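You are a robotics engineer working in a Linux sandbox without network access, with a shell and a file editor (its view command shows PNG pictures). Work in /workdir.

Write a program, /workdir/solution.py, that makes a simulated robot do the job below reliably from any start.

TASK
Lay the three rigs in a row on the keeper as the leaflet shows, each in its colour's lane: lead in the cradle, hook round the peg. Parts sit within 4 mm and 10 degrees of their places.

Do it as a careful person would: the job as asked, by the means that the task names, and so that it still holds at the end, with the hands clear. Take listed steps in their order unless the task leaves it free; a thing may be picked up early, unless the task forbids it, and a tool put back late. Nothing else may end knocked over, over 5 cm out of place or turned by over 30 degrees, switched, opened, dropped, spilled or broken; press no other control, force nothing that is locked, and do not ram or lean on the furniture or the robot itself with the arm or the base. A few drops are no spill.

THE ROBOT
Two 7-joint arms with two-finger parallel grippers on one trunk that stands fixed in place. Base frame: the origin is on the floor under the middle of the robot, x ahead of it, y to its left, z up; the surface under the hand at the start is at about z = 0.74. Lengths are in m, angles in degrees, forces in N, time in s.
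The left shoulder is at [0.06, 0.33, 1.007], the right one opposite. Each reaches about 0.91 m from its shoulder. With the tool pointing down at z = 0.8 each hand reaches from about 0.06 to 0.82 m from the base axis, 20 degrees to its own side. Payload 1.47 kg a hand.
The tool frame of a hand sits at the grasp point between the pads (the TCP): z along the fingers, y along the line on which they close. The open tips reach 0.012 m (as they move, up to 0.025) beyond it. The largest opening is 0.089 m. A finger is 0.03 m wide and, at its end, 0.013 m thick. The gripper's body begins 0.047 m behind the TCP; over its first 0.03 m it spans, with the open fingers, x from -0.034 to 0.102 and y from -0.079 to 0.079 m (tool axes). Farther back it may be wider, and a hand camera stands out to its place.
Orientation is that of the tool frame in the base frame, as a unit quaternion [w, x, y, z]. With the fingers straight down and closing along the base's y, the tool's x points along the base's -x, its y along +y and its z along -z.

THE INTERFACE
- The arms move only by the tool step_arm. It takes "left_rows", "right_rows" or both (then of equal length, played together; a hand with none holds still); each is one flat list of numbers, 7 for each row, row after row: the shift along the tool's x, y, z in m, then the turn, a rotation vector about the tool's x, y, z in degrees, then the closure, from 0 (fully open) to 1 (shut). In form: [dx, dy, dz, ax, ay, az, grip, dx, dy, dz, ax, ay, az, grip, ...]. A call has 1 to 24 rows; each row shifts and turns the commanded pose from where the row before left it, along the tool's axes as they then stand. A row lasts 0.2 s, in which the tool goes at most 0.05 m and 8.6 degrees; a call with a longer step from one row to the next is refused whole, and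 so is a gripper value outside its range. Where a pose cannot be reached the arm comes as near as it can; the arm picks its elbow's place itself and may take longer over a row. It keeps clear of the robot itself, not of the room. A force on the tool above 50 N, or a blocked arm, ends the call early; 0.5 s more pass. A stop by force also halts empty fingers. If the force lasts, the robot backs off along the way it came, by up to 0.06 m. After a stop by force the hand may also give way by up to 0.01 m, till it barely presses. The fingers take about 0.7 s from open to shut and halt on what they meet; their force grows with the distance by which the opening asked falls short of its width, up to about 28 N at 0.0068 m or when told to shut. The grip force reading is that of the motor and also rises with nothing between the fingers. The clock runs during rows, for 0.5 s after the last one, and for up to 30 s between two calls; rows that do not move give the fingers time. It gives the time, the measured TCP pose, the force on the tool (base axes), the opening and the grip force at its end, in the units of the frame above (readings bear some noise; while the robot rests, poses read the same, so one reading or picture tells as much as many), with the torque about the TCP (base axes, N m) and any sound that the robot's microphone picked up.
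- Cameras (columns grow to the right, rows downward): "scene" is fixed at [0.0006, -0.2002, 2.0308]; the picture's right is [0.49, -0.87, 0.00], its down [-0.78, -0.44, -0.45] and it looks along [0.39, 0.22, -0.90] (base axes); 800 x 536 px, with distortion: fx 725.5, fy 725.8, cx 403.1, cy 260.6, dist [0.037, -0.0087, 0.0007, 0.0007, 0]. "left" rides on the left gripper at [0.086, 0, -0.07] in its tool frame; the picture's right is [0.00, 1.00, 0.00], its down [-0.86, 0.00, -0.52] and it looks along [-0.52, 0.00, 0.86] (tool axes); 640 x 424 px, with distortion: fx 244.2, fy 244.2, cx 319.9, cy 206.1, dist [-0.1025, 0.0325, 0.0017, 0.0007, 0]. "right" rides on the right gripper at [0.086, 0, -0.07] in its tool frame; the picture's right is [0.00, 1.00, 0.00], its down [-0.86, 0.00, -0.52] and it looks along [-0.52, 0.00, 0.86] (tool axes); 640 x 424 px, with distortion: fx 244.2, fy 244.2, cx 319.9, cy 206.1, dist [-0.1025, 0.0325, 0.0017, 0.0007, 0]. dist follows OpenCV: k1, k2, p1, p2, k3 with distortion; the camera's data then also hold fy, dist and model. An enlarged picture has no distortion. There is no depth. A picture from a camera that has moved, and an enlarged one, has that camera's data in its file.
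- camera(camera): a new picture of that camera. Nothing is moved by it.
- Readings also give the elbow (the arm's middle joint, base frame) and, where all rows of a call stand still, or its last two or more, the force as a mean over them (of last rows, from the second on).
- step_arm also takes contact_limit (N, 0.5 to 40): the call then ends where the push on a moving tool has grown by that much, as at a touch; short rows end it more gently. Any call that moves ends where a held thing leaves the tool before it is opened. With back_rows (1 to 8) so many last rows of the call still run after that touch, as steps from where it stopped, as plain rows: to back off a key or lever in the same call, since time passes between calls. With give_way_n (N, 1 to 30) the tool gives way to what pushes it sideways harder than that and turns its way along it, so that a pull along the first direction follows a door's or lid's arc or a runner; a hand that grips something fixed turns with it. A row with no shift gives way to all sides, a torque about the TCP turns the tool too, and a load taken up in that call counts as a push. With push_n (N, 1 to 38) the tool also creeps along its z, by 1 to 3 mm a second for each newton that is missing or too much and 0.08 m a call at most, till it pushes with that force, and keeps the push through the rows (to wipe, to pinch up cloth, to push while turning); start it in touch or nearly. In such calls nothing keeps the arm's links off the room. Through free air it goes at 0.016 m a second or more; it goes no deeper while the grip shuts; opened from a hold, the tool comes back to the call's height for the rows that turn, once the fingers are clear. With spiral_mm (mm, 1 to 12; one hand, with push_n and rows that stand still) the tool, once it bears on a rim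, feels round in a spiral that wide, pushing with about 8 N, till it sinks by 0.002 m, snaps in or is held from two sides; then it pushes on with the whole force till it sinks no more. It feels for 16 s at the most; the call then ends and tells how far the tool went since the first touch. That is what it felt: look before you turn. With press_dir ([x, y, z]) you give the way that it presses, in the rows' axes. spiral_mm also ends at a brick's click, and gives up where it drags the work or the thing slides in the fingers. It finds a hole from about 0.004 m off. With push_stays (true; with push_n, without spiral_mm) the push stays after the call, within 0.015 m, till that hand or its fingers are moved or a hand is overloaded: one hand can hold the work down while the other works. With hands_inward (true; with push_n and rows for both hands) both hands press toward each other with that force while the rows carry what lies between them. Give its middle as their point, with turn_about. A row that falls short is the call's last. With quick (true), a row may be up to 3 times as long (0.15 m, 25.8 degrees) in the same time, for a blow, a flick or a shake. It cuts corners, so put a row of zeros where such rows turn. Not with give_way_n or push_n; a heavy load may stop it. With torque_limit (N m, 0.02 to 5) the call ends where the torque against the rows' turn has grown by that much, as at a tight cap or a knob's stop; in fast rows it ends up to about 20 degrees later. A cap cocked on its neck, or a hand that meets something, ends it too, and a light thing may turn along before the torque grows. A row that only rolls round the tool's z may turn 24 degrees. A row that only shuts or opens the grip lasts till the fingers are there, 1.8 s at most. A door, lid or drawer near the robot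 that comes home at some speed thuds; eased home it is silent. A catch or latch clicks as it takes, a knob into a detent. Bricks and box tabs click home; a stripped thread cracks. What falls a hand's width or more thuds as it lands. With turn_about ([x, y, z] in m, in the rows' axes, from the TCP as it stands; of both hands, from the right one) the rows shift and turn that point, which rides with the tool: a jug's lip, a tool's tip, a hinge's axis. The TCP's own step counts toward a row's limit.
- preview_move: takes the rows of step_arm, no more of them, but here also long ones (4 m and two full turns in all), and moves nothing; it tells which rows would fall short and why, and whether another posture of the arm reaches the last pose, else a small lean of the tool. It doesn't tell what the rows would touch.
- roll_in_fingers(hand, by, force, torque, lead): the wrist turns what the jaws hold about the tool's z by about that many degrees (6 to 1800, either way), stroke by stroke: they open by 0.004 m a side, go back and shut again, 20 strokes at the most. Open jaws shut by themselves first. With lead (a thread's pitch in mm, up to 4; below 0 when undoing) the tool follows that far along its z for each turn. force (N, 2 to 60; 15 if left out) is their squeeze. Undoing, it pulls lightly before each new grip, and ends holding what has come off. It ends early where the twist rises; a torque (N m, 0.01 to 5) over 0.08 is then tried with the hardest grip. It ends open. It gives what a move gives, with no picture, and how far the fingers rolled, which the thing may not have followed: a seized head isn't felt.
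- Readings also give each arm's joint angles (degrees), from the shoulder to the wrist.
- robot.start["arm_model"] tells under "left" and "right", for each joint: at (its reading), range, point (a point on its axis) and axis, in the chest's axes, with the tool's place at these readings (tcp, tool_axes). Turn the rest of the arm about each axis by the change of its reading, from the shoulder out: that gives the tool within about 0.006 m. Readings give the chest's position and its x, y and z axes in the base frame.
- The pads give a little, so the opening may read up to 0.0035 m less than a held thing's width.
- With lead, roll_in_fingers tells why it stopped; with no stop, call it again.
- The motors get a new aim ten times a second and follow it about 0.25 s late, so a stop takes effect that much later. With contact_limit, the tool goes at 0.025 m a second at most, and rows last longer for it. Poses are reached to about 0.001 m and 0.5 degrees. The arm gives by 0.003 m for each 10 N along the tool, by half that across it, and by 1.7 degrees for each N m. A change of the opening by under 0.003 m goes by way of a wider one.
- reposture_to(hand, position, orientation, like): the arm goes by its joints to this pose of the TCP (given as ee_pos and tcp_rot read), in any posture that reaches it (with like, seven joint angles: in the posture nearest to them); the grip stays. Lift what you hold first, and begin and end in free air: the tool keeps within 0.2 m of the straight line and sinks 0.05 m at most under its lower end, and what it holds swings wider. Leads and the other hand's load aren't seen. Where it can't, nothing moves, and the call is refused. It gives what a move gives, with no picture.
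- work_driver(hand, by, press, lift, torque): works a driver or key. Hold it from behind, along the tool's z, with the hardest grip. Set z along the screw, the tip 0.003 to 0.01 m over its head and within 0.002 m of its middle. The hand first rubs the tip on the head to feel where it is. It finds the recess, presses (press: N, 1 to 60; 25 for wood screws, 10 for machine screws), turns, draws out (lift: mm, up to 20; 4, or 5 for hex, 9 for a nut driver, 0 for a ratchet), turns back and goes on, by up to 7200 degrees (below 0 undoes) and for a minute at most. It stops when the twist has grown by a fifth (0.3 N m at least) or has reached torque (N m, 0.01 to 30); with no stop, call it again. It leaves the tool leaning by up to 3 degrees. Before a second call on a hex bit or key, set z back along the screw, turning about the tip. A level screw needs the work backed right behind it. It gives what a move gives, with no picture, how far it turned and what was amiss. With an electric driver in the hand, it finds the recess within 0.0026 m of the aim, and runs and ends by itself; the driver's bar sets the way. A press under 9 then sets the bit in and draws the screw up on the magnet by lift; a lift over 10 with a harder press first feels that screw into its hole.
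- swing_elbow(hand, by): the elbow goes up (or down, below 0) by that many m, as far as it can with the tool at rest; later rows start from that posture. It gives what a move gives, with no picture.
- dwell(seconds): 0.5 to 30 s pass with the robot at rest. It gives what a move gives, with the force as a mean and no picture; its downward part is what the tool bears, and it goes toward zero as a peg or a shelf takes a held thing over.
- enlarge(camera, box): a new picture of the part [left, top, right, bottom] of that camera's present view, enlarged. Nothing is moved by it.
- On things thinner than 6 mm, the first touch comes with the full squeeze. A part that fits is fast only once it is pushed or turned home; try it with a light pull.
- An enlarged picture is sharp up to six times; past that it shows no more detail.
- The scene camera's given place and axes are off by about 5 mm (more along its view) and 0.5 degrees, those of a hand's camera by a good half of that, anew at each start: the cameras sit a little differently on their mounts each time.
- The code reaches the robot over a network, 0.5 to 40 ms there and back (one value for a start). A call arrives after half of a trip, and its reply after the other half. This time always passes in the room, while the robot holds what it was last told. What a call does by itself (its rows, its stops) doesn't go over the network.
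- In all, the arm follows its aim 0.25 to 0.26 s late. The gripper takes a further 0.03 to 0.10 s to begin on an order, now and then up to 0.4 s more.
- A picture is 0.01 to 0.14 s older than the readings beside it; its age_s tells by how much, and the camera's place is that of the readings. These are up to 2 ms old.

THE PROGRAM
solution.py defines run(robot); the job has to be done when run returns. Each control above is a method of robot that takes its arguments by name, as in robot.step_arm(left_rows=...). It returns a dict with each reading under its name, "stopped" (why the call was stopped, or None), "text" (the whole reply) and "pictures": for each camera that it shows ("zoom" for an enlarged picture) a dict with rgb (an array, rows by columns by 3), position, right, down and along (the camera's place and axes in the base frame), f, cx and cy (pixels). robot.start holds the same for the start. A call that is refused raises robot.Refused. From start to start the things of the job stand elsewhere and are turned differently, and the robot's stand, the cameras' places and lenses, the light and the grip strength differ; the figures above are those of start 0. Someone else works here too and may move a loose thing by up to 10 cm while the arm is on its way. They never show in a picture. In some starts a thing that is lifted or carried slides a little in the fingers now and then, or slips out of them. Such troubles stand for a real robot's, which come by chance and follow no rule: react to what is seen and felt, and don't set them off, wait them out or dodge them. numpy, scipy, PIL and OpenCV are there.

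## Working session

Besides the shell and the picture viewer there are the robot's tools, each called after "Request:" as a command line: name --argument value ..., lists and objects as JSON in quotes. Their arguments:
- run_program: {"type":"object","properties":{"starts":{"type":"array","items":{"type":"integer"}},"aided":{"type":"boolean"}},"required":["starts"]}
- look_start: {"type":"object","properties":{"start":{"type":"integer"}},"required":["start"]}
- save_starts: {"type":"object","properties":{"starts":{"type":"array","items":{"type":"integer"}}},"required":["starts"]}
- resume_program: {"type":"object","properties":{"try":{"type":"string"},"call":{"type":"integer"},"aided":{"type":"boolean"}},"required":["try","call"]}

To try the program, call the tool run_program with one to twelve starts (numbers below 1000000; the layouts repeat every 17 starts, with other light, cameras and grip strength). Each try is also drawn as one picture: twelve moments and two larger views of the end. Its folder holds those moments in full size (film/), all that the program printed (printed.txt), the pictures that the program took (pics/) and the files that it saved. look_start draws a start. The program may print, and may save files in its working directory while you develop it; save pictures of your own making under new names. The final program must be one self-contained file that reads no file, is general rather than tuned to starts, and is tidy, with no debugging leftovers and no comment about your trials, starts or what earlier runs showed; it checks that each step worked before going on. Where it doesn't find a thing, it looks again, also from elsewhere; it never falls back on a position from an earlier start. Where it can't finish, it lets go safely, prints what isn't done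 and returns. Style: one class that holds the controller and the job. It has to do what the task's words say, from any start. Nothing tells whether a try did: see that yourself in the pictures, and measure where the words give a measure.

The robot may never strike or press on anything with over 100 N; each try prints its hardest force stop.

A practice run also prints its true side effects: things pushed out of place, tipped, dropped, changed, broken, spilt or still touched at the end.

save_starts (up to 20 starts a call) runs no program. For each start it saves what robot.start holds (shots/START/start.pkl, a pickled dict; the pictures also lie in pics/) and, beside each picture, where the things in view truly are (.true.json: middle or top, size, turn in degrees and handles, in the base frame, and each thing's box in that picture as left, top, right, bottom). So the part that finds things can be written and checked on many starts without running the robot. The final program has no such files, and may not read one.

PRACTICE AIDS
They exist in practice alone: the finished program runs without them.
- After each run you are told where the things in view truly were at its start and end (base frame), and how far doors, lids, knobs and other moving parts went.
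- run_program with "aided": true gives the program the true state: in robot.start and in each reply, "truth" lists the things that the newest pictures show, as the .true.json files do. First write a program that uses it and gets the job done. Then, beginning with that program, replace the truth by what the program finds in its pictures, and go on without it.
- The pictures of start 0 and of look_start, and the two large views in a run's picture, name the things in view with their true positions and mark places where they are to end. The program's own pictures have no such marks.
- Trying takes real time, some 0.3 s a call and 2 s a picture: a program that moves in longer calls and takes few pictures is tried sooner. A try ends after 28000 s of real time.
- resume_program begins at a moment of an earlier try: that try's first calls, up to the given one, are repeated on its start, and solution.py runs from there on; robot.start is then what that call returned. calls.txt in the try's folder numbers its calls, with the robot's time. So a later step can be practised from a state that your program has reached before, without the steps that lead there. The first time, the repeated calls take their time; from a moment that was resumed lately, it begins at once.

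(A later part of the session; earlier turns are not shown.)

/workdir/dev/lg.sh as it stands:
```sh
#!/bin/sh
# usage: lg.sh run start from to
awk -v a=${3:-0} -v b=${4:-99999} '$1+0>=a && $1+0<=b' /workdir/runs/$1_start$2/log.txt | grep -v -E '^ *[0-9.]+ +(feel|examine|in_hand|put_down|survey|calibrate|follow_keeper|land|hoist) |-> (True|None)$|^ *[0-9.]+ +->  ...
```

Request:
run_program --starts '[297,298,299,300,301,302,303,304,305,341,358,377]' --aided true

```text
start 297: the program ran to its end; ended at 765 s after 576 calls; force stops 0; side effects: none; picture: runs/041_start297/film.png
truly, at the start (base frame, m): red beaded hook middle [0.467, 0.138, 0.754], turned 157.0 degrees; red lead weight middle [0.547, 0.087, 0.757], turned -61.0 degrees; yellow beaded hook middle [0.632, 0.215, 0.745], turned 125.0 degrees; yellow lead weight middle [0.479, 0.2, 0.757], turned -168.0 degrees; blue beaded hook middle [0.385, 0.203, 0.754], turned 77.0 degrees; blue lead weight middle [0.449, 0.069, 0.757], turned 4.0 degrees; rig keeper middle [0.46, -0.28, 0.753], turned -90.0 degrees; rig parts board middle [0.47, 0.101, 0.747], turned -83.0 degrees; red rig braid middle [0.501, 0.112, 0.75]; blue rig braid middle [0.423, 0.15, 0.75]; yellow rig braid middle [0.565, 0.216, 0.748]; rig leaflet middle [0.842, -0.146, 0.873], turned -96.0 degrees
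truly, at the end (base frame, m): red beaded hook middle [0.408, -0.164, 0.759], turned -90.0 degrees; red lead weight middle [0.399, -0.397, 0.76], turned -90.0 degrees; yellow beaded hook middle [0.632, 0.215, 0.745], turned 125.0 degrees; yellow lead weight middle [0.479, 0.2, 0.757], turned -168.0 degrees; blue beaded hook middle [0.384, 0.201, 0.754], turned 68.0 degrees; blue lead weight middle [0.449, 0.069, 0.757], turned 4.0 degrees; red rig braid middle [0.413, -0.284, 0.753]; rig keeper middle [0.46, -0.28, 0.753], turned -90.0 degrees; rig parts board middle [0.47, 0.101, 0.747], turned -83.0 degrees; blue rig braid middle [0.424, 0.149, 0.75]
t 764.6 pics 103 {'red': ['hook', 'lead'], 'yellow': [], 'blue': []}

start 298: the program ran to its end; ended at 762 s after 582 calls; force stops 0; side effects: none; picture: runs/041_start298/film.png
truly, at the start (base frame, m): red beaded hook middle [0.527, 0.147, 0.754], turned 140.0 degrees; red lead weight middle [0.601, 0.034, 0.757], turned 166.0 degrees; yellow beaded hook middle [0.413, 0.154, 0.745], turned -108.0 degrees; yellow lead weight middle [0.395, 0.012, 0.748], turned 139.0 degrees; blue beaded hook middle [0.57, 0.263, 0.745], turned -77.0 degrees; blue lead weight middle [0.607, 0.132, 0.757], turned 180.0 degrees; yellow rig braid middle [0.423, 0.062, 0.745]; rig parts board middle [0.579, 0.045, 0.747], turned -94.0 degrees; blue rig braid middle [0.574, 0.149, 0.75]; rig keeper middle [0.51, -0.33, 0.753], turned -90.0 degrees; red rig braid middle [0.558, 0.093, 0.75]; rig leaflet middle [0.889, -0.119, 0.873], turned -83.0 degrees
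truly, at the end (base frame, m): red beaded hook middle [0.457, -0.214, 0.759], turned -90.0 degrees; red lead weight middle [0.448, -0.447, 0.76], turned -90.0 degrees; yellow beaded hook middle [0.413, 0.154, 0.745], turned -108.0 degrees; yellow lead weight middle [0.395, 0.012, 0.748], turned 139.0 degrees; blue beaded hook middle [0.57, 0.263, 0.745], turned -77.0 degrees; blue lead weight middle [0.607, 0.132, 0.757], turned 180.0 degrees; red rig braid middle [0.448, -0.336, 0.753]; rig keeper middle [0.51, -0.33, 0.753], turned -90.0 degrees; yellow rig braid middle [0.423, 0.062, 0.745]; rig parts board middle [0.579, 0.045, 0.747], turned -94.0 degrees; blue rig braid middle [0.574, 0.149, 0.75]
t 762.4 pics 105 {'red': ['hook', 'lead'], 'yellow': [], 'blue': []}

start 299: the program ran to its end; ended at 784 s after 595 calls; force stops 0; side effects: none; picture: runs/041_start299/film.png
truly, at the start (base frame, m): red beaded hook middle [0.416, 0.01, 0.745], turned -45.0 degrees; red lead weight middle [0.616, -0.017, 0.757], turned -86.0 degrees; yellow beaded hook middle [0.348, 0.192, 0.745], turned 123.0 degrees; yellow lead weight middle [0.39, 0.063, 0.748], turned 22.0 degrees; blue beaded hook middle [0.656, 0.255, 0.75], turned 121.0 degrees; blue lead weight middle [0.486, 0.271, 0.748], turned -139.0 degrees; blue rig braid middle [0.562, 0.299, 0.742]; red rig braid middle [0.522, -0.027, 0.75]; rig keeper middle [0.51, -0.28, 0.753], turned -90.0 degrees; yellow rig braid middle [0.333, 0.135, 0.732]; rig parts board middle [0.561, 0.082, 0.747], turned -82.0 degrees
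truly, at the end (base frame, m): red beaded hook middle [0.458, -0.164, 0.759], turned -89.0 degrees; red lead weight middle [0.448, -0.397, 0.76], turned -91.0 degrees; yellow beaded hook middle [0.348, 0.192, 0.745], turned 123.0 degrees; yellow lead weight middle [0.39, 0.063, 0.748], turned 22.0 degrees; blue beaded hook middle [0.656, 0.255, 0.75], turned 121.0 degrees; blue lead weight middle [0.486, 0.271, 0.748], turned -139.0 degrees; red rig braid middle [0.443, -0.275, 0.753]; rig keeper middle [0.51, -0.28, 0.753], turned -90.0 degrees; rig parts board middle [0.561, 0.082, 0.747], turned -82.0 degrees; yellow rig braid middle [0.333, 0.135, 0.732]; blue rig braid middle [0.562, 0.299, 0.742]
t 784.4 pics 101 {'red': ['hook', 'lead'], 'yellow': [], 'blue': []}

start 300: the program ran to its end; ended at 771 s after 580 calls; force stops 0; side effects: none; picture: runs/041_start300/film.png
truly, at the start (base frame, m): red beaded hook middle [0.567, 0.1, 0.753], turned -155.0 degrees; red lead weight middle [0.479, -0.116, 0.757], turned -43.0 degrees; yellow beaded hook middle [0.25, 0.07, 0.75], turned 86.0 degrees; yellow lead weight middle [0.287, -0.074, 0.757], turned 174.0 degrees; blue beaded hook middle [0.289, 0.038, 0.754], turned 140.0 degrees; blue lead weight middle [0.352, 0.016, 0.757], turned 92.0 degrees; red rig braid middle [0.497, -0.004, 0.751]; rig parts board middle [0.401, 0.018, 0.747], turned -88.0 degrees; yellow rig braid middle [0.298, 0.017, 0.75]; blue rig braid middle [0.327, 0.046, 0.75]; rig keeper middle [0.36, -0.33, 0.753], turned -90.0 degrees; rig leaflet middle [0.716, -0.256, 0.873], turned -93.0 degrees
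truly, at the end (base frame, m): red beaded hook middle [0.308, -0.214, 0.759], turned -90.0 degrees; red lead weight middle [0.298, -0.448, 0.76], turned -90.0 degrees; yellow beaded hook middle [0.25, 0.07, 0.75], turned 86.0 degrees; yellow lead weight middle [0.287, -0.074, 0.757], turned 174.0 degrees; blue beaded hook middle [0.289, 0.038, 0.754], turned 139.0 degrees; blue lead weight middle [0.352, 0.016, 0.757], turned 92.0 degrees; red rig braid middle [0.291, -0.328, 0.753]; rig keeper middle [0.36, -0.33, 0.753], turned -90.0 degrees; yellow rig braid middle [0.298, 0.017, 0.75]; rig parts board middle [0.401, 0.018, 0.747], turned -88.0 degrees; blue rig braid middle [0.327, 0.046, 0.75]; rig leaflet middle [0.716, -0.256, 0.873], turned -93.0 degrees
t 770.8 pics 101 {'red': ['hook', 'lead'], 'yellow': [], 'blue': []}

start 301: the program ran to its end; ended at 784 s after 590 calls; force stops 0; side effects: none; picture: runs/041_start301/film.png
truly, at the start (base frame, m): red beaded hook middle [0.562, -0.046, 0.75], turned -146.0 degrees; red lead weight middle [0.418, -0.006, 0.757], turned -41.0 degrees; yellow beaded hook middle [0.377, 0.189, 0.754], turned 96.0 degrees; yellow lead weight middle [0.422, 0.039, 0.757], turned -164.0 degrees; blue beaded hook middle [0.36, 0.166, 0.754], turned -72.0 degrees; blue lead weight middle [0.355, 0.038, 0.757], turned 14.0 degrees; yellow rig braid middle [0.401, 0.132, 0.75]; rig parts board middle [0.425, 0.117, 0.747], turned -93.0 degrees; blue rig braid middle [0.342, 0.082, 0.754]; red rig braid middle [0.486, 0.005, 0.75]; rig keeper middle [0.41, -0.28, 0.753], turned -90.0 degrees; rig leaflet middle [0.772, -0.124, 0.873], turned -80.0 degrees
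truly, at the end (base frame, m): red beaded hook middle [0.358, -0.164, 0.759], turned -89.0 degrees; red lead weight middle [0.348, -0.397, 0.76], turned -89.0 degrees; yellow beaded hook middle [0.377, 0.189, 0.754], turned 96.0 degrees; yellow lead weight middle [0.422, 0.04, 0.757], turned -164.0 degrees; blue beaded hook middle [0.36, 0.167, 0.754], turned -73.0 degrees; blue lead weight middle [0.354, 0.038, 0.757], turned 14.0 degrees; red rig braid middle [0.351, -0.279, 0.753]; rig keeper middle [0.41, -0.28, 0.753], turned -90.0 degrees; blue rig braid middle [0.341, 0.082, 0.753]; rig parts board middle [0.425, 0.117, 0.747], turned -93.0 degrees; yellow rig braid middle [0.401, 0.132, 0.75]
t 784.2 pics 105 {'red': ['hook', 'lead'], 'yellow': [], 'blue': []}

start 302: the program ran to its end; ended at 763 s after 571 calls; force stops 0; side effects: none; picture: runs/041_start302/film.png
truly, at the start (base frame, m): red beaded hook middle [0.61, 0.207, 0.756], turned -67.0 degrees; red lead weight middle [0.6, 0.086, 0.758], turned -127.0 degrees; yellow beaded hook middle [0.496, 0.135, 0.756], turned 17.0 degrees; yellow lead weight middle [0.415, -0.034, 0.757], turned 159.0 degrees; blue beaded hook middle [0.461, 0.17, 0.754], turned -57.0 degrees; blue lead weight middle [0.499, 0.068, 0.757], turned 8.0 degrees; blue rig braid middle [0.506, 0.09, 0.751]; yellow rig braid middle [0.48, 0.048, 0.751]; rig parts board middle [0.509, 0.092, 0.747], turned -88.0 degrees; rig keeper middle [0.51, -0.28, 0.753], turned -90.0 degrees; red rig braid middle [0.609, 0.104, 0.75]
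truly, at the end (base frame, m): red beaded hook middle [0.458, -0.164, 0.759], turned -90.0 degrees; red lead weight middle [0.448, -0.397, 0.76], turned -89.0 degrees; yellow beaded hook middle [0.496, 0.134, 0.756], turned 17.0 degrees; yellow lead weight middle [0.415, -0.034, 0.757], turned 159.0 degrees; blue beaded hook middle [0.461, 0.17, 0.754], turned -57.0 degrees; blue lead weight middle [0.499, 0.068, 0.757], turned 7.0 degrees; red rig braid middle [0.448, -0.287, 0.754]; rig keeper middle [0.51, -0.28, 0.753], turned -90.0 degrees; yellow rig braid middle [0.48, 0.048, 0.751]; blue rig braid middle [0.506, 0.09, 0.751]; rig parts board middle [0.509, 0.092, 0.747], turned -88.0 degrees
t 763.0 pics 99 {'red': ['hook', 'lead'], 'yellow': [], 'blue': []}

start 303: the program ran to its end; ended at 779 s after 596 calls; force stops 0; side effects: none; picture: runs/041_start303/film.png
truly, at the start (base frame, m): red beaded hook middle [0.77, -0.038, 0.745], turned -97.0 degrees; red lead weight middle [0.706, -0.073, 0.757], turned 99.0 degrees; yellow beaded hook middle [0.546, 0.086, 0.754], turned 20.0 degrees; yellow lead weight middle [0.462, -0.081, 0.757], turned -85.0 degrees; blue beaded hook middle [0.502, 0.235, 0.745], turned -58.0 degrees; blue lead weight middle [0.399, 0.141, 0.748], turned -107.0 degrees; blue rig braid middle [0.459, 0.175, 0.744]; rig keeper middle [0.56, -0.33, 0.753], turned -90.0 degrees; yellow rig braid middle [0.511, 0.026, 0.753]; rig parts board middle [0.576, 0.021, 0.747], turned -89.0 degrees; red rig braid middle [0.707, -0.055, 0.748]
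truly, at the end (base frame, m): red beaded hook middle [0.508, -0.214, 0.759], turned -90.0 degrees; red lead weight middle [0.498, -0.447, 0.76], turned -88.0 degrees; yellow beaded hook middle [0.54, 0.093, 0.754], turned -121.0 degrees; yellow lead weight middle [0.462, -0.081, 0.757], turned -85.0 degrees; blue beaded hook middle [0.502, 0.235, 0.745], turned -58.0 degrees; blue lead weight middle [0.399, 0.141, 0.748], turned -107.0 degrees; red rig braid middle [0.498, -0.33, 0.754]; rig keeper middle [0.56, -0.33, 0.753], turned -90.0 degrees; yellow rig braid middle [0.496, 0.029, 0.753]; rig parts board middle [0.576, 0.021, 0.747], turned -89.0 degrees; rig leaflet middle [0.899, -0.194, 0.873], turned -88.0 degrees; blue rig braid middle [0.459, 0.175, 0.744]
t 779.0 pics 107 {'red': ['hook', 'lead'], 'yellow': [], 'blue': []}

start 304: the program ran to its end; ended at 762 s after 552 calls; force stops 0; side effects: none; picture: runs/041_start304/film.png
truly, at the start (base frame, m): red beaded hook middle [0.676, 0.145, 0.745], turned -180.0 degrees; red lead weight middle [0.651, 0.019, 0.757], turned -20.0 degrees; yellow beaded hook middle [0.31, 0.218, 0.745], turned 73.0 degrees; yellow lead weight middle [0.345, 0.064, 0.749], turned -163.0 degrees; blue beaded hook middle [0.427, 0.276, 0.75], turned -58.0 degrees; blue lead weight middle [0.342, 0.144, 0.748], turned 92.0 degrees; blue rig braid middle [0.416, 0.162, 0.75]; yellow rig braid middle [0.347, 0.149, 0.741]; rig parts board middle [0.505, 0.115, 0.747], turned -85.0 degrees; rig keeper middle [0.46, -0.28, 0.753], turned -90.0 degrees; red rig braid middle [0.601, 0.088, 0.75]
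truly, at the end (base frame, m): red beaded hook middle [0.408, -0.164, 0.759], turned -90.0 degrees; red lead weight middle [0.398, -0.397, 0.76], turned -90.0 degrees; yellow beaded hook middle [0.31, 0.218, 0.745], turned 73.0 degrees; yellow lead weight middle [0.345, 0.064, 0.749], turned -163.0 degrees; blue beaded hook middle [0.427, 0.276, 0.75], turned -58.0 degrees; blue lead weight middle [0.342, 0.144, 0.748], turned 92.0 degrees; red rig braid middle [0.398, -0.282, 0.753]; rig keeper middle [0.46, -0.28, 0.753], turned -90.0 degrees; rig parts board middle [0.505, 0.115, 0.747], turned -85.0 degrees; yellow rig braid middle [0.347, 0.149, 0.741]; blue rig braid middle [0.416, 0.162, 0.75]; rig leaflet middle [0.798, -0.191, 0.873], turned -91.0 degrees
t 761.7 pics 95 {'red': ['hook', 'lead'], 'yellow': [], 'blue': []}

start 305: the program ran to its end; ended at 775 s after 589 calls; force stops 0; side effects: none; picture: runs/041_start305/film.png
truly, at the start (base frame, m): red beaded hook middle [0.381, 0.148, 0.754], turned 153.0 degrees; red lead weight middle [0.448, 0.037, 0.757], turned -93.0 degrees; yellow beaded hook middle [0.398, 0.21, 0.75], turned 120.0 degrees; yellow lead weight middle [0.503, 0.062, 0.753], turned -27.0 degrees; blue beaded hook middle [0.261, 0.09, 0.754], turned 121.0 degrees; blue lead weight middle [0.31, -0.012, 0.757], turned 156.0 degrees; rig parts board middle [0.351, 0.023, 0.747], turned -91.0 degrees; red rig braid middle [0.396, 0.094, 0.75]; blue rig braid middle [0.314, 0.066, 0.75]; rig keeper middle [0.36, -0.33, 0.753], turned -90.0 degrees; rig leaflet middle [0.731, -0.232, 0.873], turned -99.0 degrees; yellow rig braid middle [0.428, 0.154, 0.748]
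truly, at the end (base frame, m): red beaded hook middle [0.308, -0.214, 0.759], turned -90.0 degrees; red lead weight middle [0.298, -0.448, 0.76], turned -90.0 degrees; yellow beaded hook middle [0.399, 0.21, 0.75], turned 120.0 degrees; yellow lead weight middle [0.504, 0.063, 0.753], turned -28.0 degrees; blue beaded hook middle [0.261, 0.09, 0.754], turned 119.0 degrees; blue lead weight middle [0.31, -0.011, 0.757], turned 155.0 degrees; red rig braid middle [0.305, -0.334, 0.753]; rig keeper middle [0.36, -0.33, 0.753], turned -90.0 degrees; rig parts board middle [0.351, 0.024, 0.747], turned -91.0 degrees; blue rig braid middle [0.315, 0.066, 0.75]
t 775.2 pics 103 {'red': ['hook', 'lead'], 'yellow': [], 'blue': []}

start 341: the program ran to its end; ended at 766 s after 607 calls; force stops 0; side effects: none; picture: runs/041_start341/film.png
truly, at the start (base frame, m): red beaded hook middle [0.483, 0.246, 0.745], turned 2.0 degrees; red lead weight middle [0.713, 0.177, 0.748], turned -44.0 degrees; yellow beaded hook middle [0.352, 0.096, 0.755], turned -16.0 degrees; yellow lead weight middle [0.558, 0.215, 0.749], turned 16.0 degrees; blue beaded hook middle [0.5, -0.087, 0.754], turned 24.0 degrees; blue lead weight middle [0.362, -0.012, 0.748], turned -128.0 degrees; yellow rig braid middle [0.46, 0.15, 0.749]; rig parts board middle [0.52, 0.025, 0.747], turned -90.0 degrees; blue rig braid middle [0.461, -0.032, 0.75]; red rig braid middle [0.608, 0.216, 0.742]; rig keeper middle [0.51, -0.33, 0.753], turned -90.0 degrees; rig leaflet middle [0.795, -0.262, 0.873], turned -85.0 degrees
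truly, at the end (base frame, m): red beaded hook middle [0.458, -0.215, 0.759], turned -90.0 degrees; red lead weight middle [0.448, -0.447, 0.76], turned -91.0 degrees; yellow beaded hook middle [0.352, 0.096, 0.755], turned -16.0 degrees; yellow lead weight middle [0.556, 0.21, 0.748], turned 31.0 degrees; blue beaded hook middle [0.5, -0.087, 0.754], turned 24.0 degrees; blue lead weight middle [0.362, -0.012, 0.748], turned -128.0 degrees; red rig braid middle [0.444, -0.331, 0.753]; rig keeper middle [0.51, -0.33, 0.753], turned -90.0 degrees; blue rig braid middle [0.461, -0.032, 0.75]; rig parts board middle [0.52, 0.025, 0.747], turned -90.0 degrees; rig leaflet middle [0.795, -0.262, 0.873], turned -85.0 degrees; yellow rig braid middle [0.456, 0.15, 0.748]
t 765.5 pics 115 {'red': ['hook', 'lead'], 'yellow': [], 'blue': []}

start 358: the program ran to its end; ended at 788 s after 612 calls; force stops 0; side effects: none; picture: runs/041_start358/film.png
truly, at the start (base frame, m): red beaded hook middle [0.484, 0.246, 0.745], turned -10.0 degrees; red lead weight middle [0.713, 0.177, 0.748], turned -44.0 degrees; yellow beaded hook middle [0.352, 0.096, 0.755], turned -16.0 degrees; yellow lead weight middle [0.558, 0.215, 0.749], turned 16.0 degrees; blue beaded hook middle [0.5, -0.087, 0.754], turned 24.0 degrees; blue lead weight middle [0.362, -0.012, 0.748], turned -128.0 degrees; yellow rig braid middle [0.46, 0.15, 0.749]; blue rig braid middle [0.461, -0.032, 0.75]; rig keeper middle [0.51, -0.33, 0.753], turned -90.0 degrees; rig parts board middle [0.52, 0.025, 0.747], turned -90.0 degrees; red rig braid middle [0.608, 0.215, 0.742]; rig leaflet middle [0.796, -0.262, 0.873], turned -85.0 degrees
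truly, at the end (base frame, m): red beaded hook middle [0.459, -0.213, 0.759], turned -90.0 degrees; red lead weight middle [0.448, -0.446, 0.76], turned -90.0 degrees; yellow beaded hook middle [0.352, 0.096, 0.755], turned -16.0 degrees; yellow lead weight middle [0.553, 0.206, 0.748], turned 34.0 degrees; blue beaded hook middle [0.5, -0.087, 0.754], turned 24.0 degrees; blue lead weight middle [0.362, -0.012, 0.748], turned -128.0 degrees; red rig braid middle [0.451, -0.326, 0.753]; rig keeper middle [0.511, -0.329, 0.753], turned -90.0 degrees; blue rig braid middle [0.461, -0.032, 0.75]; rig parts board middle [0.52, 0.025, 0.747], turned -90.0 degrees; rig leaflet middle [0.796, -0.262, 0.873], turned -85.0 degrees; yellow rig braid middle [0.455, 0.15, 0.748]
A part has slipped from the fingers.
A part has slipped from the fingers.
A part has slipped from the fingers.
A part has slipped from the fingers.
A part has slipped from the fingers.
t 788.2 pics 114 {'red': ['hook', 'lead'], 'yellow': [], 'blue': []}

start 377: the program ran to its end; ended at 778 s after 569 calls; force stops 0; side effects: none; picture: runs/041_start377/film.png
truly, at the start (base frame, m): red beaded hook middle [0.622, 0.249, 0.753], turned -145.0 degrees; red lead weight middle [0.668, 0.096, 0.748], turned -60.0 degrees; yellow beaded hook middle [0.328, 0.077, 0.745], turned -132.0 degrees; yellow lead weight middle [0.467, 0.038, 0.757], turned 24.0 degrees; blue beaded hook middle [0.392, 0.073, 0.754], turned -169.0 degrees; blue lead weight middle [0.407, 0.037, 0.758], turned 93.0 degrees; rig keeper middle [0.46, -0.28, 0.753], turned -90.0 degrees; yellow rig braid middle [0.374, 0.064, 0.748]; blue rig braid middle [0.421, 0.071, 0.751]; rig parts board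 middle [0.506, 0.083, 0.747], turned -95.0 degrees; red rig braid middle [0.627, 0.176, 0.75]
truly, at the end (base frame, m): red beaded hook middle [0.408, -0.164, 0.759], turned -90.0 degrees; red lead weight middle [0.398, -0.397, 0.76], turned -89.0 degrees; yellow beaded hook middle [0.328, 0.077, 0.745], turned -132.0 degrees; yellow lead weight middle [0.467, 0.038, 0.757], turned 24.0 degrees; blue beaded hook middle [0.392, 0.074, 0.754], turned -177.0 degrees; blue lead weight middle [0.408, 0.038, 0.758], turned 94.0 degrees; red rig braid middle [0.404, -0.277, 0.753]; rig keeper middle [0.46, -0.28, 0.753], turned -90.0 degrees; yellow rig braid middle [0.375, 0.064, 0.748]; blue rig braid middle [0.421, 0.074, 0.751]; rig parts board middle [0.506, 0.083, 0.747], turned -95.0 degrees
t 778.2 pics 95 {'red': ['hook', 'lead'], 'yellow': [], 'blue': []}
```

```bash
cd /workdir; for d in runs/041_start*; do echo -n "${d##*start}: "; grep " PT " $d/log.txt | awk '{printf "%s:t%s/%s ", $3,$5,$NF}' | tr -d ']'; echo; done; grep -h "keeper\b.*\[0.51" runs/041_start358/log.txt | head; W=170 dev/lg.sh 041 358 0 420 | grep -v "fit" | head -80
```

```text
297: up0:t15/-8.6 down3:t1/-5.1 up1:t13/-9.5 down3:t2/-7.0 up2:t0/-6.6 up3:t0/-6.8 up4:t13/-8.1 down3:t2/-6.9 up5:t0/-6.0 up0:t13/-7.9 down5:t0/-5.6 up1:t13/-9.4 down5:t0/-7.5 up2:t0/-5.7 down3:t0/-5.6 up3:t13/-8.8 down3:t2/-7.2 up4:t0/-7.4 up5:t0/-7.1 up0:t0/-5.1 down3:t0/-7.1 up1:t0/-7.6 up2:t0/-5.2 up3:t13/-7.8 down5:t1/-6.8 up4:t0/-7.0 down3:t0/-7.6 up5:t13/-8.9 down3:t2/-5.6 up0:t13/-8.3 down5:t0/-6.6 up1:t0/-5.8 up2:t0/-6.3 down3:t0/-7.7 up3:t0/-7.5 up4:t0/-5.7 up5:t0/-4.7 up0:t0/-3.3 down3:t0/-5.7 
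298: up0:t0/-5.2 down3:t0/-4.8 up1:t0/-6.1 up2:t13/-8.5 down5:t0/-6.3 up3:t3/-6.1 down5:t0/-5.4 up4:t0/-5.1 down3:t0/-4.3 up5:t13/-9.0 down3:t0/-5.2 up0:t0/-6.1 up1:t13/-9.3 down5:t0/-5.5 up2:t0/-4.8 down3:t0/-4.9 up3:t5/-7.0 down3:t0/-5.8 up4:t14/-8.7 down5:t0/-5.4 up5:t0/-5.2 up0:t0/-6.0 down3:t0/-5.6 up1:t13/-9.4 down3:t0/-4.5 up2:t14/-9.6 down5:t0/-5.8 up3:t13/-9.1 down5:t0/-5.1 up4:t12/-9.3 down3:t0/-5.7 up5:t0/-5.9 up0:t12/-9.0 down5:t0/-5.1 up1:t13/-10.0 down5:t0/-5.6 up2:t13/-9.0 down3:t0/-4.4 up3:t0/-6.5 up4:t0/-3.9 
299: up0:t0/-3.9 down3:t0/-3.6 up1:t0/-3.9 up2:t0/-4.1 up3:t0/-3.7 up4:t13/-8.1 down3:t0/-4.5 up5:t15/-10.5 down3:t1/-5.7 up0:t0/-3.3 up1:t0/-3.7 up2:t0/-3.9 down3:t0/-4.5 up3:t0/-4.0 up4:t0/-3.4 up5:t0/-4.6 up0:t0/-3.9 down3:t0/-4.1 up1:t14/-10.3 down3:t2/-6.0 up2:t0/-3.8 up3:t13/-8.2 down5:t0/-3.6 up4:t0/-4.1 down3:t0/-4.2 up5:t14/-9.2 down3:t0/-4.3 up0:t13/-8.4 down5:t0/-3.4 up1:t14/-9.8 down5:t0/-3.8 
300: up0:t14/-7.5 down3:t0/-5.9 up1:t16/-10.9 down3:t5/-6.6 down3:t0/-5.6 up2:t0/-5.3 up3:t13/-8.3 down5:t0/-6.5 up4:t0/-4.2 down3:t0/-6.6 up5:t13/-9.2 down3:t1/-5.5 up0:t0/-4.7 up1:t12/-8.9 down5:t0/-5.8 up2:t14/-9.8 down3:t1/-4.9 up3:t15/-10.1 down3:t2/-6.5 up4:t0/-4.0 up5:t12/-7.9 down5:t0/-5.3 up0:t0/-5.6 down3:t0/-5.6 up1:t0/-6.3 up2:t12/-7.3 down5:t0/-6.2 up3:t0/-5.4 up4:t13/-8.3 down3:t1/-6.1 up5:t13/-9.6 down3:t3/-5.9 down3:t0/-5.5 up0:t15/-9.6 down5:t1/-5.6 up1:t13/-9.3 down5:t0/-6.2 
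301: up0:t14/-7.5 down3:t3/-6.6 down3:t2/-6.3 up1:t13/-8.5 down3:t3/-6.9 down3:t0/-5.5 up2:t0/-5.1 up3:t13/-9.6 down5:t0/-6.5 up4:t0/-5.3 down3:t0/-5.6 up5:t0/-5.4 up0:t0/-4.9 up1:t9/-7.3 down5:t0/-5.8 up2:t13/-7.8 down3:t2/-6.0 up3:t14/-7.4 down3:t2/-6.6 up4:t12/-7.9 down5:t0/-6.0 up5:t0/-5.3 up0:t13/-8.6 down3:t2/-6.3 up1:t13/-9.3 down3:t1/-5.1 up2:t0/-4.6 up3:t0/-4.9 up4:t0/-4.9 down3:t0/-5.1 up5:t15/-11.5 down3:t3/-7.1 down3:t0/-5.8 up0:t0/-5.2 up1:t0/-3.9 up2:t0/-4.6 down3:t0/-5.7 up3:t14/-10.1 down3:t0/-4.8 
302: up0:t0/-6.0 down3:t0/-6.9 up1:t12/-10.5 down3:t0/-7.7 up2:t0/-6.0 up3:t8/-10.0 down5:t0/-7.4 up4:t12/-10.6 down3:t0/-8.1 up5:t13/-10.1 down3:t0/-7.4 up0:t0/-6.7 up1:t13/-10.7 down5:t0/-7.4 up2:t0/-5.7 down3:t0/-7.0 up3:t13/-10.4 down3:t0/-7.0 up4:t13/-11.1 down5:t0/-7.6 up5:t13/-10.1 down5:t0/-7.6 up0:t13/-10.3 down3:t2/-6.9 up1:t0/-6.5 up2:t12/-9.4 down5:t0/-7.3 up3:t13/-10.4 down5:t0/-7.5 up4:t0/-6.2 down3:t0/-6.9 up5:t13/-10.7 down3:t1/-6.6 up0:t14/-10.6 down5:t0/-6.8 
303: up0:t0/-3.7 down3:t0/-6.7 up1:t0/-5.1 up2:t12/-9.3 down5:t0/-6.5 up3:t0/-5.1 up4:t14/-10.2 down3:t1/-5.4 up5:t14/-10.6 down3:t2/-6.5 up0:t13/-8.8 down5:t0/-6.6 up1:t0/-5.4 up2:t0/-2.9 down3:t0/-3.1 up3:t13/-9.9 down3:t2/-6.1 up4:t13/-10.7 down5:t0/-5.2 up5:t0/-5.4 up0:t0/-5.8 down3:t0/-6.1 up1:t13/-9.3 down3:t2/-5.3 up2:t14/-9.4 down5:t0/-3.9 up3:t0/-4.1 up4:t13/-10.3 down3:t2/-6.4 up5:t13/-9.5 down3:t2/-5.0 up0:t14/-9.0 down5:t0/-5.1 up1:t0/-4.6 up2:t0/-3.8 down3:t0/-6.1 up3:t12/-9.6 down3:t1/-5.4 up4:t12/-9.7 down5:t0/-6.5 
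304: up0:t0/-4.3 down3:t0/-5.1 up1:t13/-8.4 down3:t2/-5.0 up2:t13/-8.4 down5:t0/-4.7 up3:t0/-4.0 up4:t13/-8.0 down3:t1/-5.1 up5:t13/-8.4 down3:t0/-5.1 up0:t0/-4.5 up1:t12/-8.9 down5:t0/-5.2 up2:t13/-7.6 down3:t1/-5.0 up3:t13/-8.6 down3:t0/-4.8 up4:t13/-9.2 down5:t0/-5.2 up5:t14/-8.2 down5:t0/-4.7 up0:t0/-4.3 down3:t0/-4.5 up1:t12/-8.9 down3:t1/-5.0 up2:t0/-4.4 up3:t0/-4.0 up4:t12/-7.6 down3:t0/-4.9 up5:t0/-4.1 up0:t0/-4.8 
305: up0:t0/-4.6 down3:t0/-6.6 up1:t0/-4.3 up2:t0/-4.4 up3:t13/-11.3 down5:t0/-6.7 up4:t0/-6.4 down3:t0/-6.5 up5:t0/-5.0 up0:t13/-10.8 down5:t0/-5.7 up1:t0/-4.3 up2:t0/-4.2 down3:t0/-6.0 up3:t0/-5.5 up4:t13/-11.6 down5:t0/-6.8 up5:t13/-11.3 down5:t0/-5.6 up0:t13/-11.3 down3:t0/-6.8 up1:t0/-4.2 up2:t0/-4.3 up3:t0/-6.1 up4:t0/-5.0 down3:t0/-5.5 up5:t0/-5.8 up0:t0/-5.3 up1:t13/-11.4 down5:t0/-6.2 up2:t0/-5.7 down3:t0/-5.9 up3:t0/-2.7 up4:t13/-10.6 down5:t0/-5.3 up5:t0/-5.2 up0:t0/-6.4 down3:t0/-5.7 
341: up0:t0/-7.5 down3:t0/-7.5 up1:t13/-10.7 down3:t3/-8.6 down3:t0/-8.5 up2:t12/-9.6 down5:t0/-8.5 up3:t0/-7.4 up4:t0/-6.7 down3:t0/-8.0 up5:t13/-10.8 down3:t3/-7.9 down3:t0/-7.9 up0:t15/-11.1 down5:t0/-8.3 up1:t0/-7.5 up2:t0/-4.9 down3:t0/-6.9 up3:t0/-7.3 up4:t0/-7.4 up5:t7/-9.4 down5:t0/-7.1 up0:t13/-11.1 down3:t1/-7.7 up1:t0/-7.9 up2:t0/-7.4 
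358: up0:t0/-0.8 down3:t0/-2.8 
377: up0:t0/-4.6 down3:t0/-5.9 up1:t35/-1.3 down3:t12/-8.8 down3:t3/-5.7 down3:t0/-5.9 up2:t0/-5.8 up3:t13/-10.3 down5:t1/-5.1 up4:t14/-9.1 down3:t2/-6.2 up5:t13/-10.2 down3:t1/-4.7 up0:t0/-5.3 up1:t13/-10.8 down5:t0/-5.1 up2:t0/-4.1 down3:t0/-5.3 up3:t0/-5.9 up4:t0/-5.8 up5:t0/-4.4 up0:t0/-3.9 down3:t0/-6.7 up1:t0/-4.4 up2:t0/-7.1 up3:t0/-4.1 up4:t0/-4.4 down3:t0/-5.3 
  26.2   keeper 6 [0.5045 -0.3297 0.7517 -0.7 0.0 0.0] [ 3.  -1.2 -2.6] [-0.1  -0.52  0.53] 0.12 [0.51, -0.33, 0.753]
  69.6    keeper 11 [0.5073 -0.3278 0.7517 -0.8 0.0 0.0] [ 3.  -1.2 -2.6] [-0.1  -0.52  0.53] 0.29 [0.51, -0.33, 0.753]
 178.7      keeper 24 [0.5045 -0.3293 0.7517 -0.7 0.0 0.0] [ 3.  -1.2 -2.6] [-0.1  -0.52  0.53] 0.22 [0.51, -0.33, 0.753]
 188.5      keeper 27 [0.5045 -0.3293 0.7517 -0.7 0.0 0.0] [ 3.  -1.2 -2.6] [-0.1  -0.52  0.53] 0.19 [0.51, -0.33, 0.753]
 198.5      keeper 30 [0.5045 -0.3294 0.7517 -0.7 0.0 0.0] [ 3.  -1.2 -2.6] [-0.1  -0.52  0.53] 0.21 [0.51, -0.33, 0.753]
 218.1     keeper 33 [0.5043 -0.3297 0.7517 -0.7 0.0 0.0] [ 3.  -1.2 -2.6] [-0.1  -0.52  0.53] 0.20 [0.51, -0.33, 0.753]
 229.1     keeper 36 [0.5045 -0.3297 0.7517 -0.7 0.0 0.0] [ 3.  -1.2 -2.6] [-0.1  -0.52  0.53] 0.20 [0.51, -0.33, 0.753]
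 240.0     keeper 39 [0.5046 -0.3294 0.7517 -0.7 0.0 0.0] [ 3.  -1.2 -2.6] [-0.1  -0.52  0.53] 0.20 [0.51, -0.33, 0.753]
 261.5     keeper 42 [0.5043 -0.3296 0.7517 -0.7 0.0 0.0] [ 3.  -1.2 -2.6] [-0.1  -0.52  0.53] 0.21 [0.51, -0.33, 0.753]
 272.1     keeper 45 [0.5043 -0.3296 0.7517 -0.7 0.0 0.0] [ 3.  -1.2 -2.6] [-0.1  -0.52  0.53] 0.19 [0.51, -0.33, 0.753]
26 keeper 6 [.5045 -.3297 .7517 -0.7 0.0 0.0] [ 3. -1.2 -2.6] [-0.1 -0.52 0.53] 0.12 [0.51, -0.33, .753]
35 -> {'hook': '[.4940 .2329 .7428 147.5 0.0 12.2]', 'lead': '[.7182 .1723 .7471 138.6 -5.8 -0.4]'}
35 fetch red hook
42 pick right red hook [.4916 .2324 .7468 147.3 -1.5 20.2] .005
49 -> [-.0005 .0000 .0044 0.0 -1.2 19.3] None
49 layout keep red hook [-.0005 .0000 .0044 0.0 -1.2 19.3] [.7182 .1723 .7471 138.6 -5.8 -0.4] way 138 [ .686 -.447 0.74 ] [.5308 -.3000 .7587 79.3 0.0 0.0]
69 keeper 11 [.5073 -.3278 .7517 -0.8 0.0 0.0] [ 3. -1.2 -2.6] [-0.1 -0.52 0.53] 0.29 [0.51, -0.33, .753]
69 -> .
69 layout keep red hook [-.0005 .0000 .0044 0.0 -1.2 19.3] [.7182 .1723 .7471 138.6 -5.8 -0.4] way 138 [ .688 -.445 0.74 ] [.5337 -.2982 .7587 79.2 0.0 0.0]
87 fol touch [.5350 -.2976 .7546 79.5 1.1 -5.3] off [ 0.8 0.3 12.2] F [0.4, -0.6, 0.5] w .0137 J3 -2.8 cr .000
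91 seat_lead red
106 pick right red lead [.6553 -.4213 .7471 136.7 1.5 -0.4] .004
112 -> [-.0005 .0000 .0033 0.0 0.7 -0.3] None
121 set_in red lead [-.0005 .0000 .0033 0.0 0.7 -0.3]
128 fol touch [.4509 -.4462 .7639 89.1 0.3 -0.0] off [ 0.3 -0.1 1.2] F [0.2, 0.3, 0.0] w .0185 J3 -14.2 cr .012
131 check red lead
135 seat_hook red
141 pick right red hook [.5427 -.2987 .7587 81.3 -0.3 11.6] .002
147 -> [.0003 .0000 .0023 0.0 -0.2 4.8] None
159 set_in red hook [.0003 .0000 .0023 0.0 -0.2 4.8]
164 fol touch [.4541 -.2226 .7668 89.4 3.6 4.2] off [ 0.3 -0.7 6.1] F [-0.2, -0.2, 0.5] w .0139 J3 1.9 cr .000
168 check red hook
178 keeper 24 [.5045 -.3293 .7517 -0.7 0.0 0.0] [ 3. -1.2 -2.6] [-0.1 -0.52 0.53] 0.22 [0.51, -0.33, .753]
178 -> .
188 keeper 27 [.5045 -.3293 .7517 -0.7 0.0 0.0] [ 3. -1.2 -2.6] [-0.1 -0.52 0.53] 0.19 [0.51, -0.33, .753]
188 -> .
198 keeper 30 [.5045 -.3294 .7517 -0.7 0.0 0.0] [ 3. -1.2 -2.6] [-0.1 -0.52 0.53] 0.21 [0.51, -0.33, .753]
198 -> .
198 -> False
198 -> False
198 -> False
198 nudge red hook
200 rub right hook [.4533 -.2205 .7621 79.8 -23.8 14.7] [-.0007 -.0012 -0. ] 89.27736138325804
204 fol touch [.4535 -.2201 .7707 89.4 -0.1 -0.2] off [0.1 0.1 5.6] F [0.1, -0.6, 0.0] w .0002 J3 1.2 cr .000
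207 check red hook
218 keeper 33 [.5043 -.3297 .7517 -0.7 0.0 0.0] [ 3. -1.2 -2.6] [-0.1 -0.52 0.53] 0.20 [0.51, -0.33, .753]
218 -> .
229 keeper 36 [.5045 -.3297 .7517 -0.7 0.0 0.0] [ 3. -1.2 -2.6] [-0.1 -0.52 0.53] 0.20 [0.51, -0.33, .753]
229 -> .
240 keeper 39 [.5046 -.3294 .7517 -0.7 0.0 0.0] [ 3. -1.2 -2.6] [-0.1 -0.52 0.53] 0.20 [0.51, -0.33, .753]
240 -> .
240 -> False
240 -> False
240 nudge red hook
242 rub right hook [.4529 -.2211 .7620 76.6 -23.4 18.8] [-.0007 -.0004 -0. ] 89.27736138325804
245 fol touch [.4530 -.2211 .7704 89.4 -0.1 0.1] off [-0.1 -0. 5.4] F [-0.5, -1.3, 0.2] w 0.0 J3 0.4 cr .000
249 check red hook
261 keeper 42 [.5043 -.3296 .7517 -0.7 0.0 0.0] [ 3. -1.2 -2.6] [-0.1 -0.52 0.53] 0.21 [0.51, -0.33, .753]
261 -> .
263 fol None [.4066 -.2388 .8216 89.4 -0.1 0.1] off [0.9 0.3 2.9] F [0.0, -0.6, 0.6] w .0888 J3 0.3 cr .000
272 keeper 45 [.5043 -.3296 .7517 -0.7 0.0 0.0] [ 3. -1.2 -2.6] [-0.1 -0.52 0.53] 0.19 [0.51, -0.33, .753]
272 -> .
282 keeper 48 [.5044 -.3296 .7517 -0.7 0.0 0.0] [ 3. -1.2 -2.6] [-0.1 -0.52 0.53] 0.20 [0.51, -0.33, .753]
282 -> .
282 -> False
282 -> False
282 nudge red hook
284 rub right hook [.4529 -.2221 .7604 75.0 -22.4 25.9] [-.0014 .0006 -0. ] 89.27736138325804
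288 fol touch [.4541 -.2227 .7703 89.2 0.4 0.1] off [ 0.9 -0.4 6.9] F [0.4, -0.7, -0.3] w 0.0 J3 -0.3 cr .000
291 check red hook
301 keeper 51 [.5046 -.3295 .7517 -0.7 0.0 0.0] [ 3. -1.2 -2.6] [-0.1 -0.52 0.53] 0.20 [0.51, -0.33, .753]
301 -> .
313 keeper 54 [.5045 -.3296 .7517 -0.7 0.0 0.0] [ 3. -1.2 -2.6] [-0.1 -0.52 0.53] 0.20 [0.51, -0.33, .753]
313 -> .
324 keeper 57 [.5046 -.3293 .7517 -0.7 0.0 0.0] [ 3. -1.2 -2.6] [-0.1 -0.52 0.53] 0.21 [0.51, -0.33, .753]
324 -> .
324 -> False
324 -> False
324 nudge red hook
326 rub right hook [.4526 -.2222 .7608 75.7 -21.6 20.2] [-.0005 .0005 -0. ] 89.27736138325804
330 fol touch [.4530 -.2221 .7701 89.2 0.2 0.2] off [0.3 0.3 6.3] F [0.1, 0.1, 1.1] w .0001 J3 -0.6 cr .000
333 check red hook
344 keeper 60 [.5044 -.3295 .7517 -0.7 0.0 0.0] [ 3. -1.2 -2.6] [-0.1 -0.52 0.53] 0.19 [0.51, -0.33, .753]
344 -> .
355 keeper 63 [.5045 -.3295 .7517 -0.7 0.0 0.0] [ 3. -1.2 -2.6] [-0.1 -0.52 0.53] 0.19 [0.51, -0.33, .753]
355 -> .
365 keeper 66 [.5045 -.3295 .7517 -0.7 0.0 0.0] [ 3. -1.2 -2.6] [-0.1 -0.52 0.53] 0.19 [0.51, -0.33, .753]
365 -> .
365 -> False
365 -> False
```

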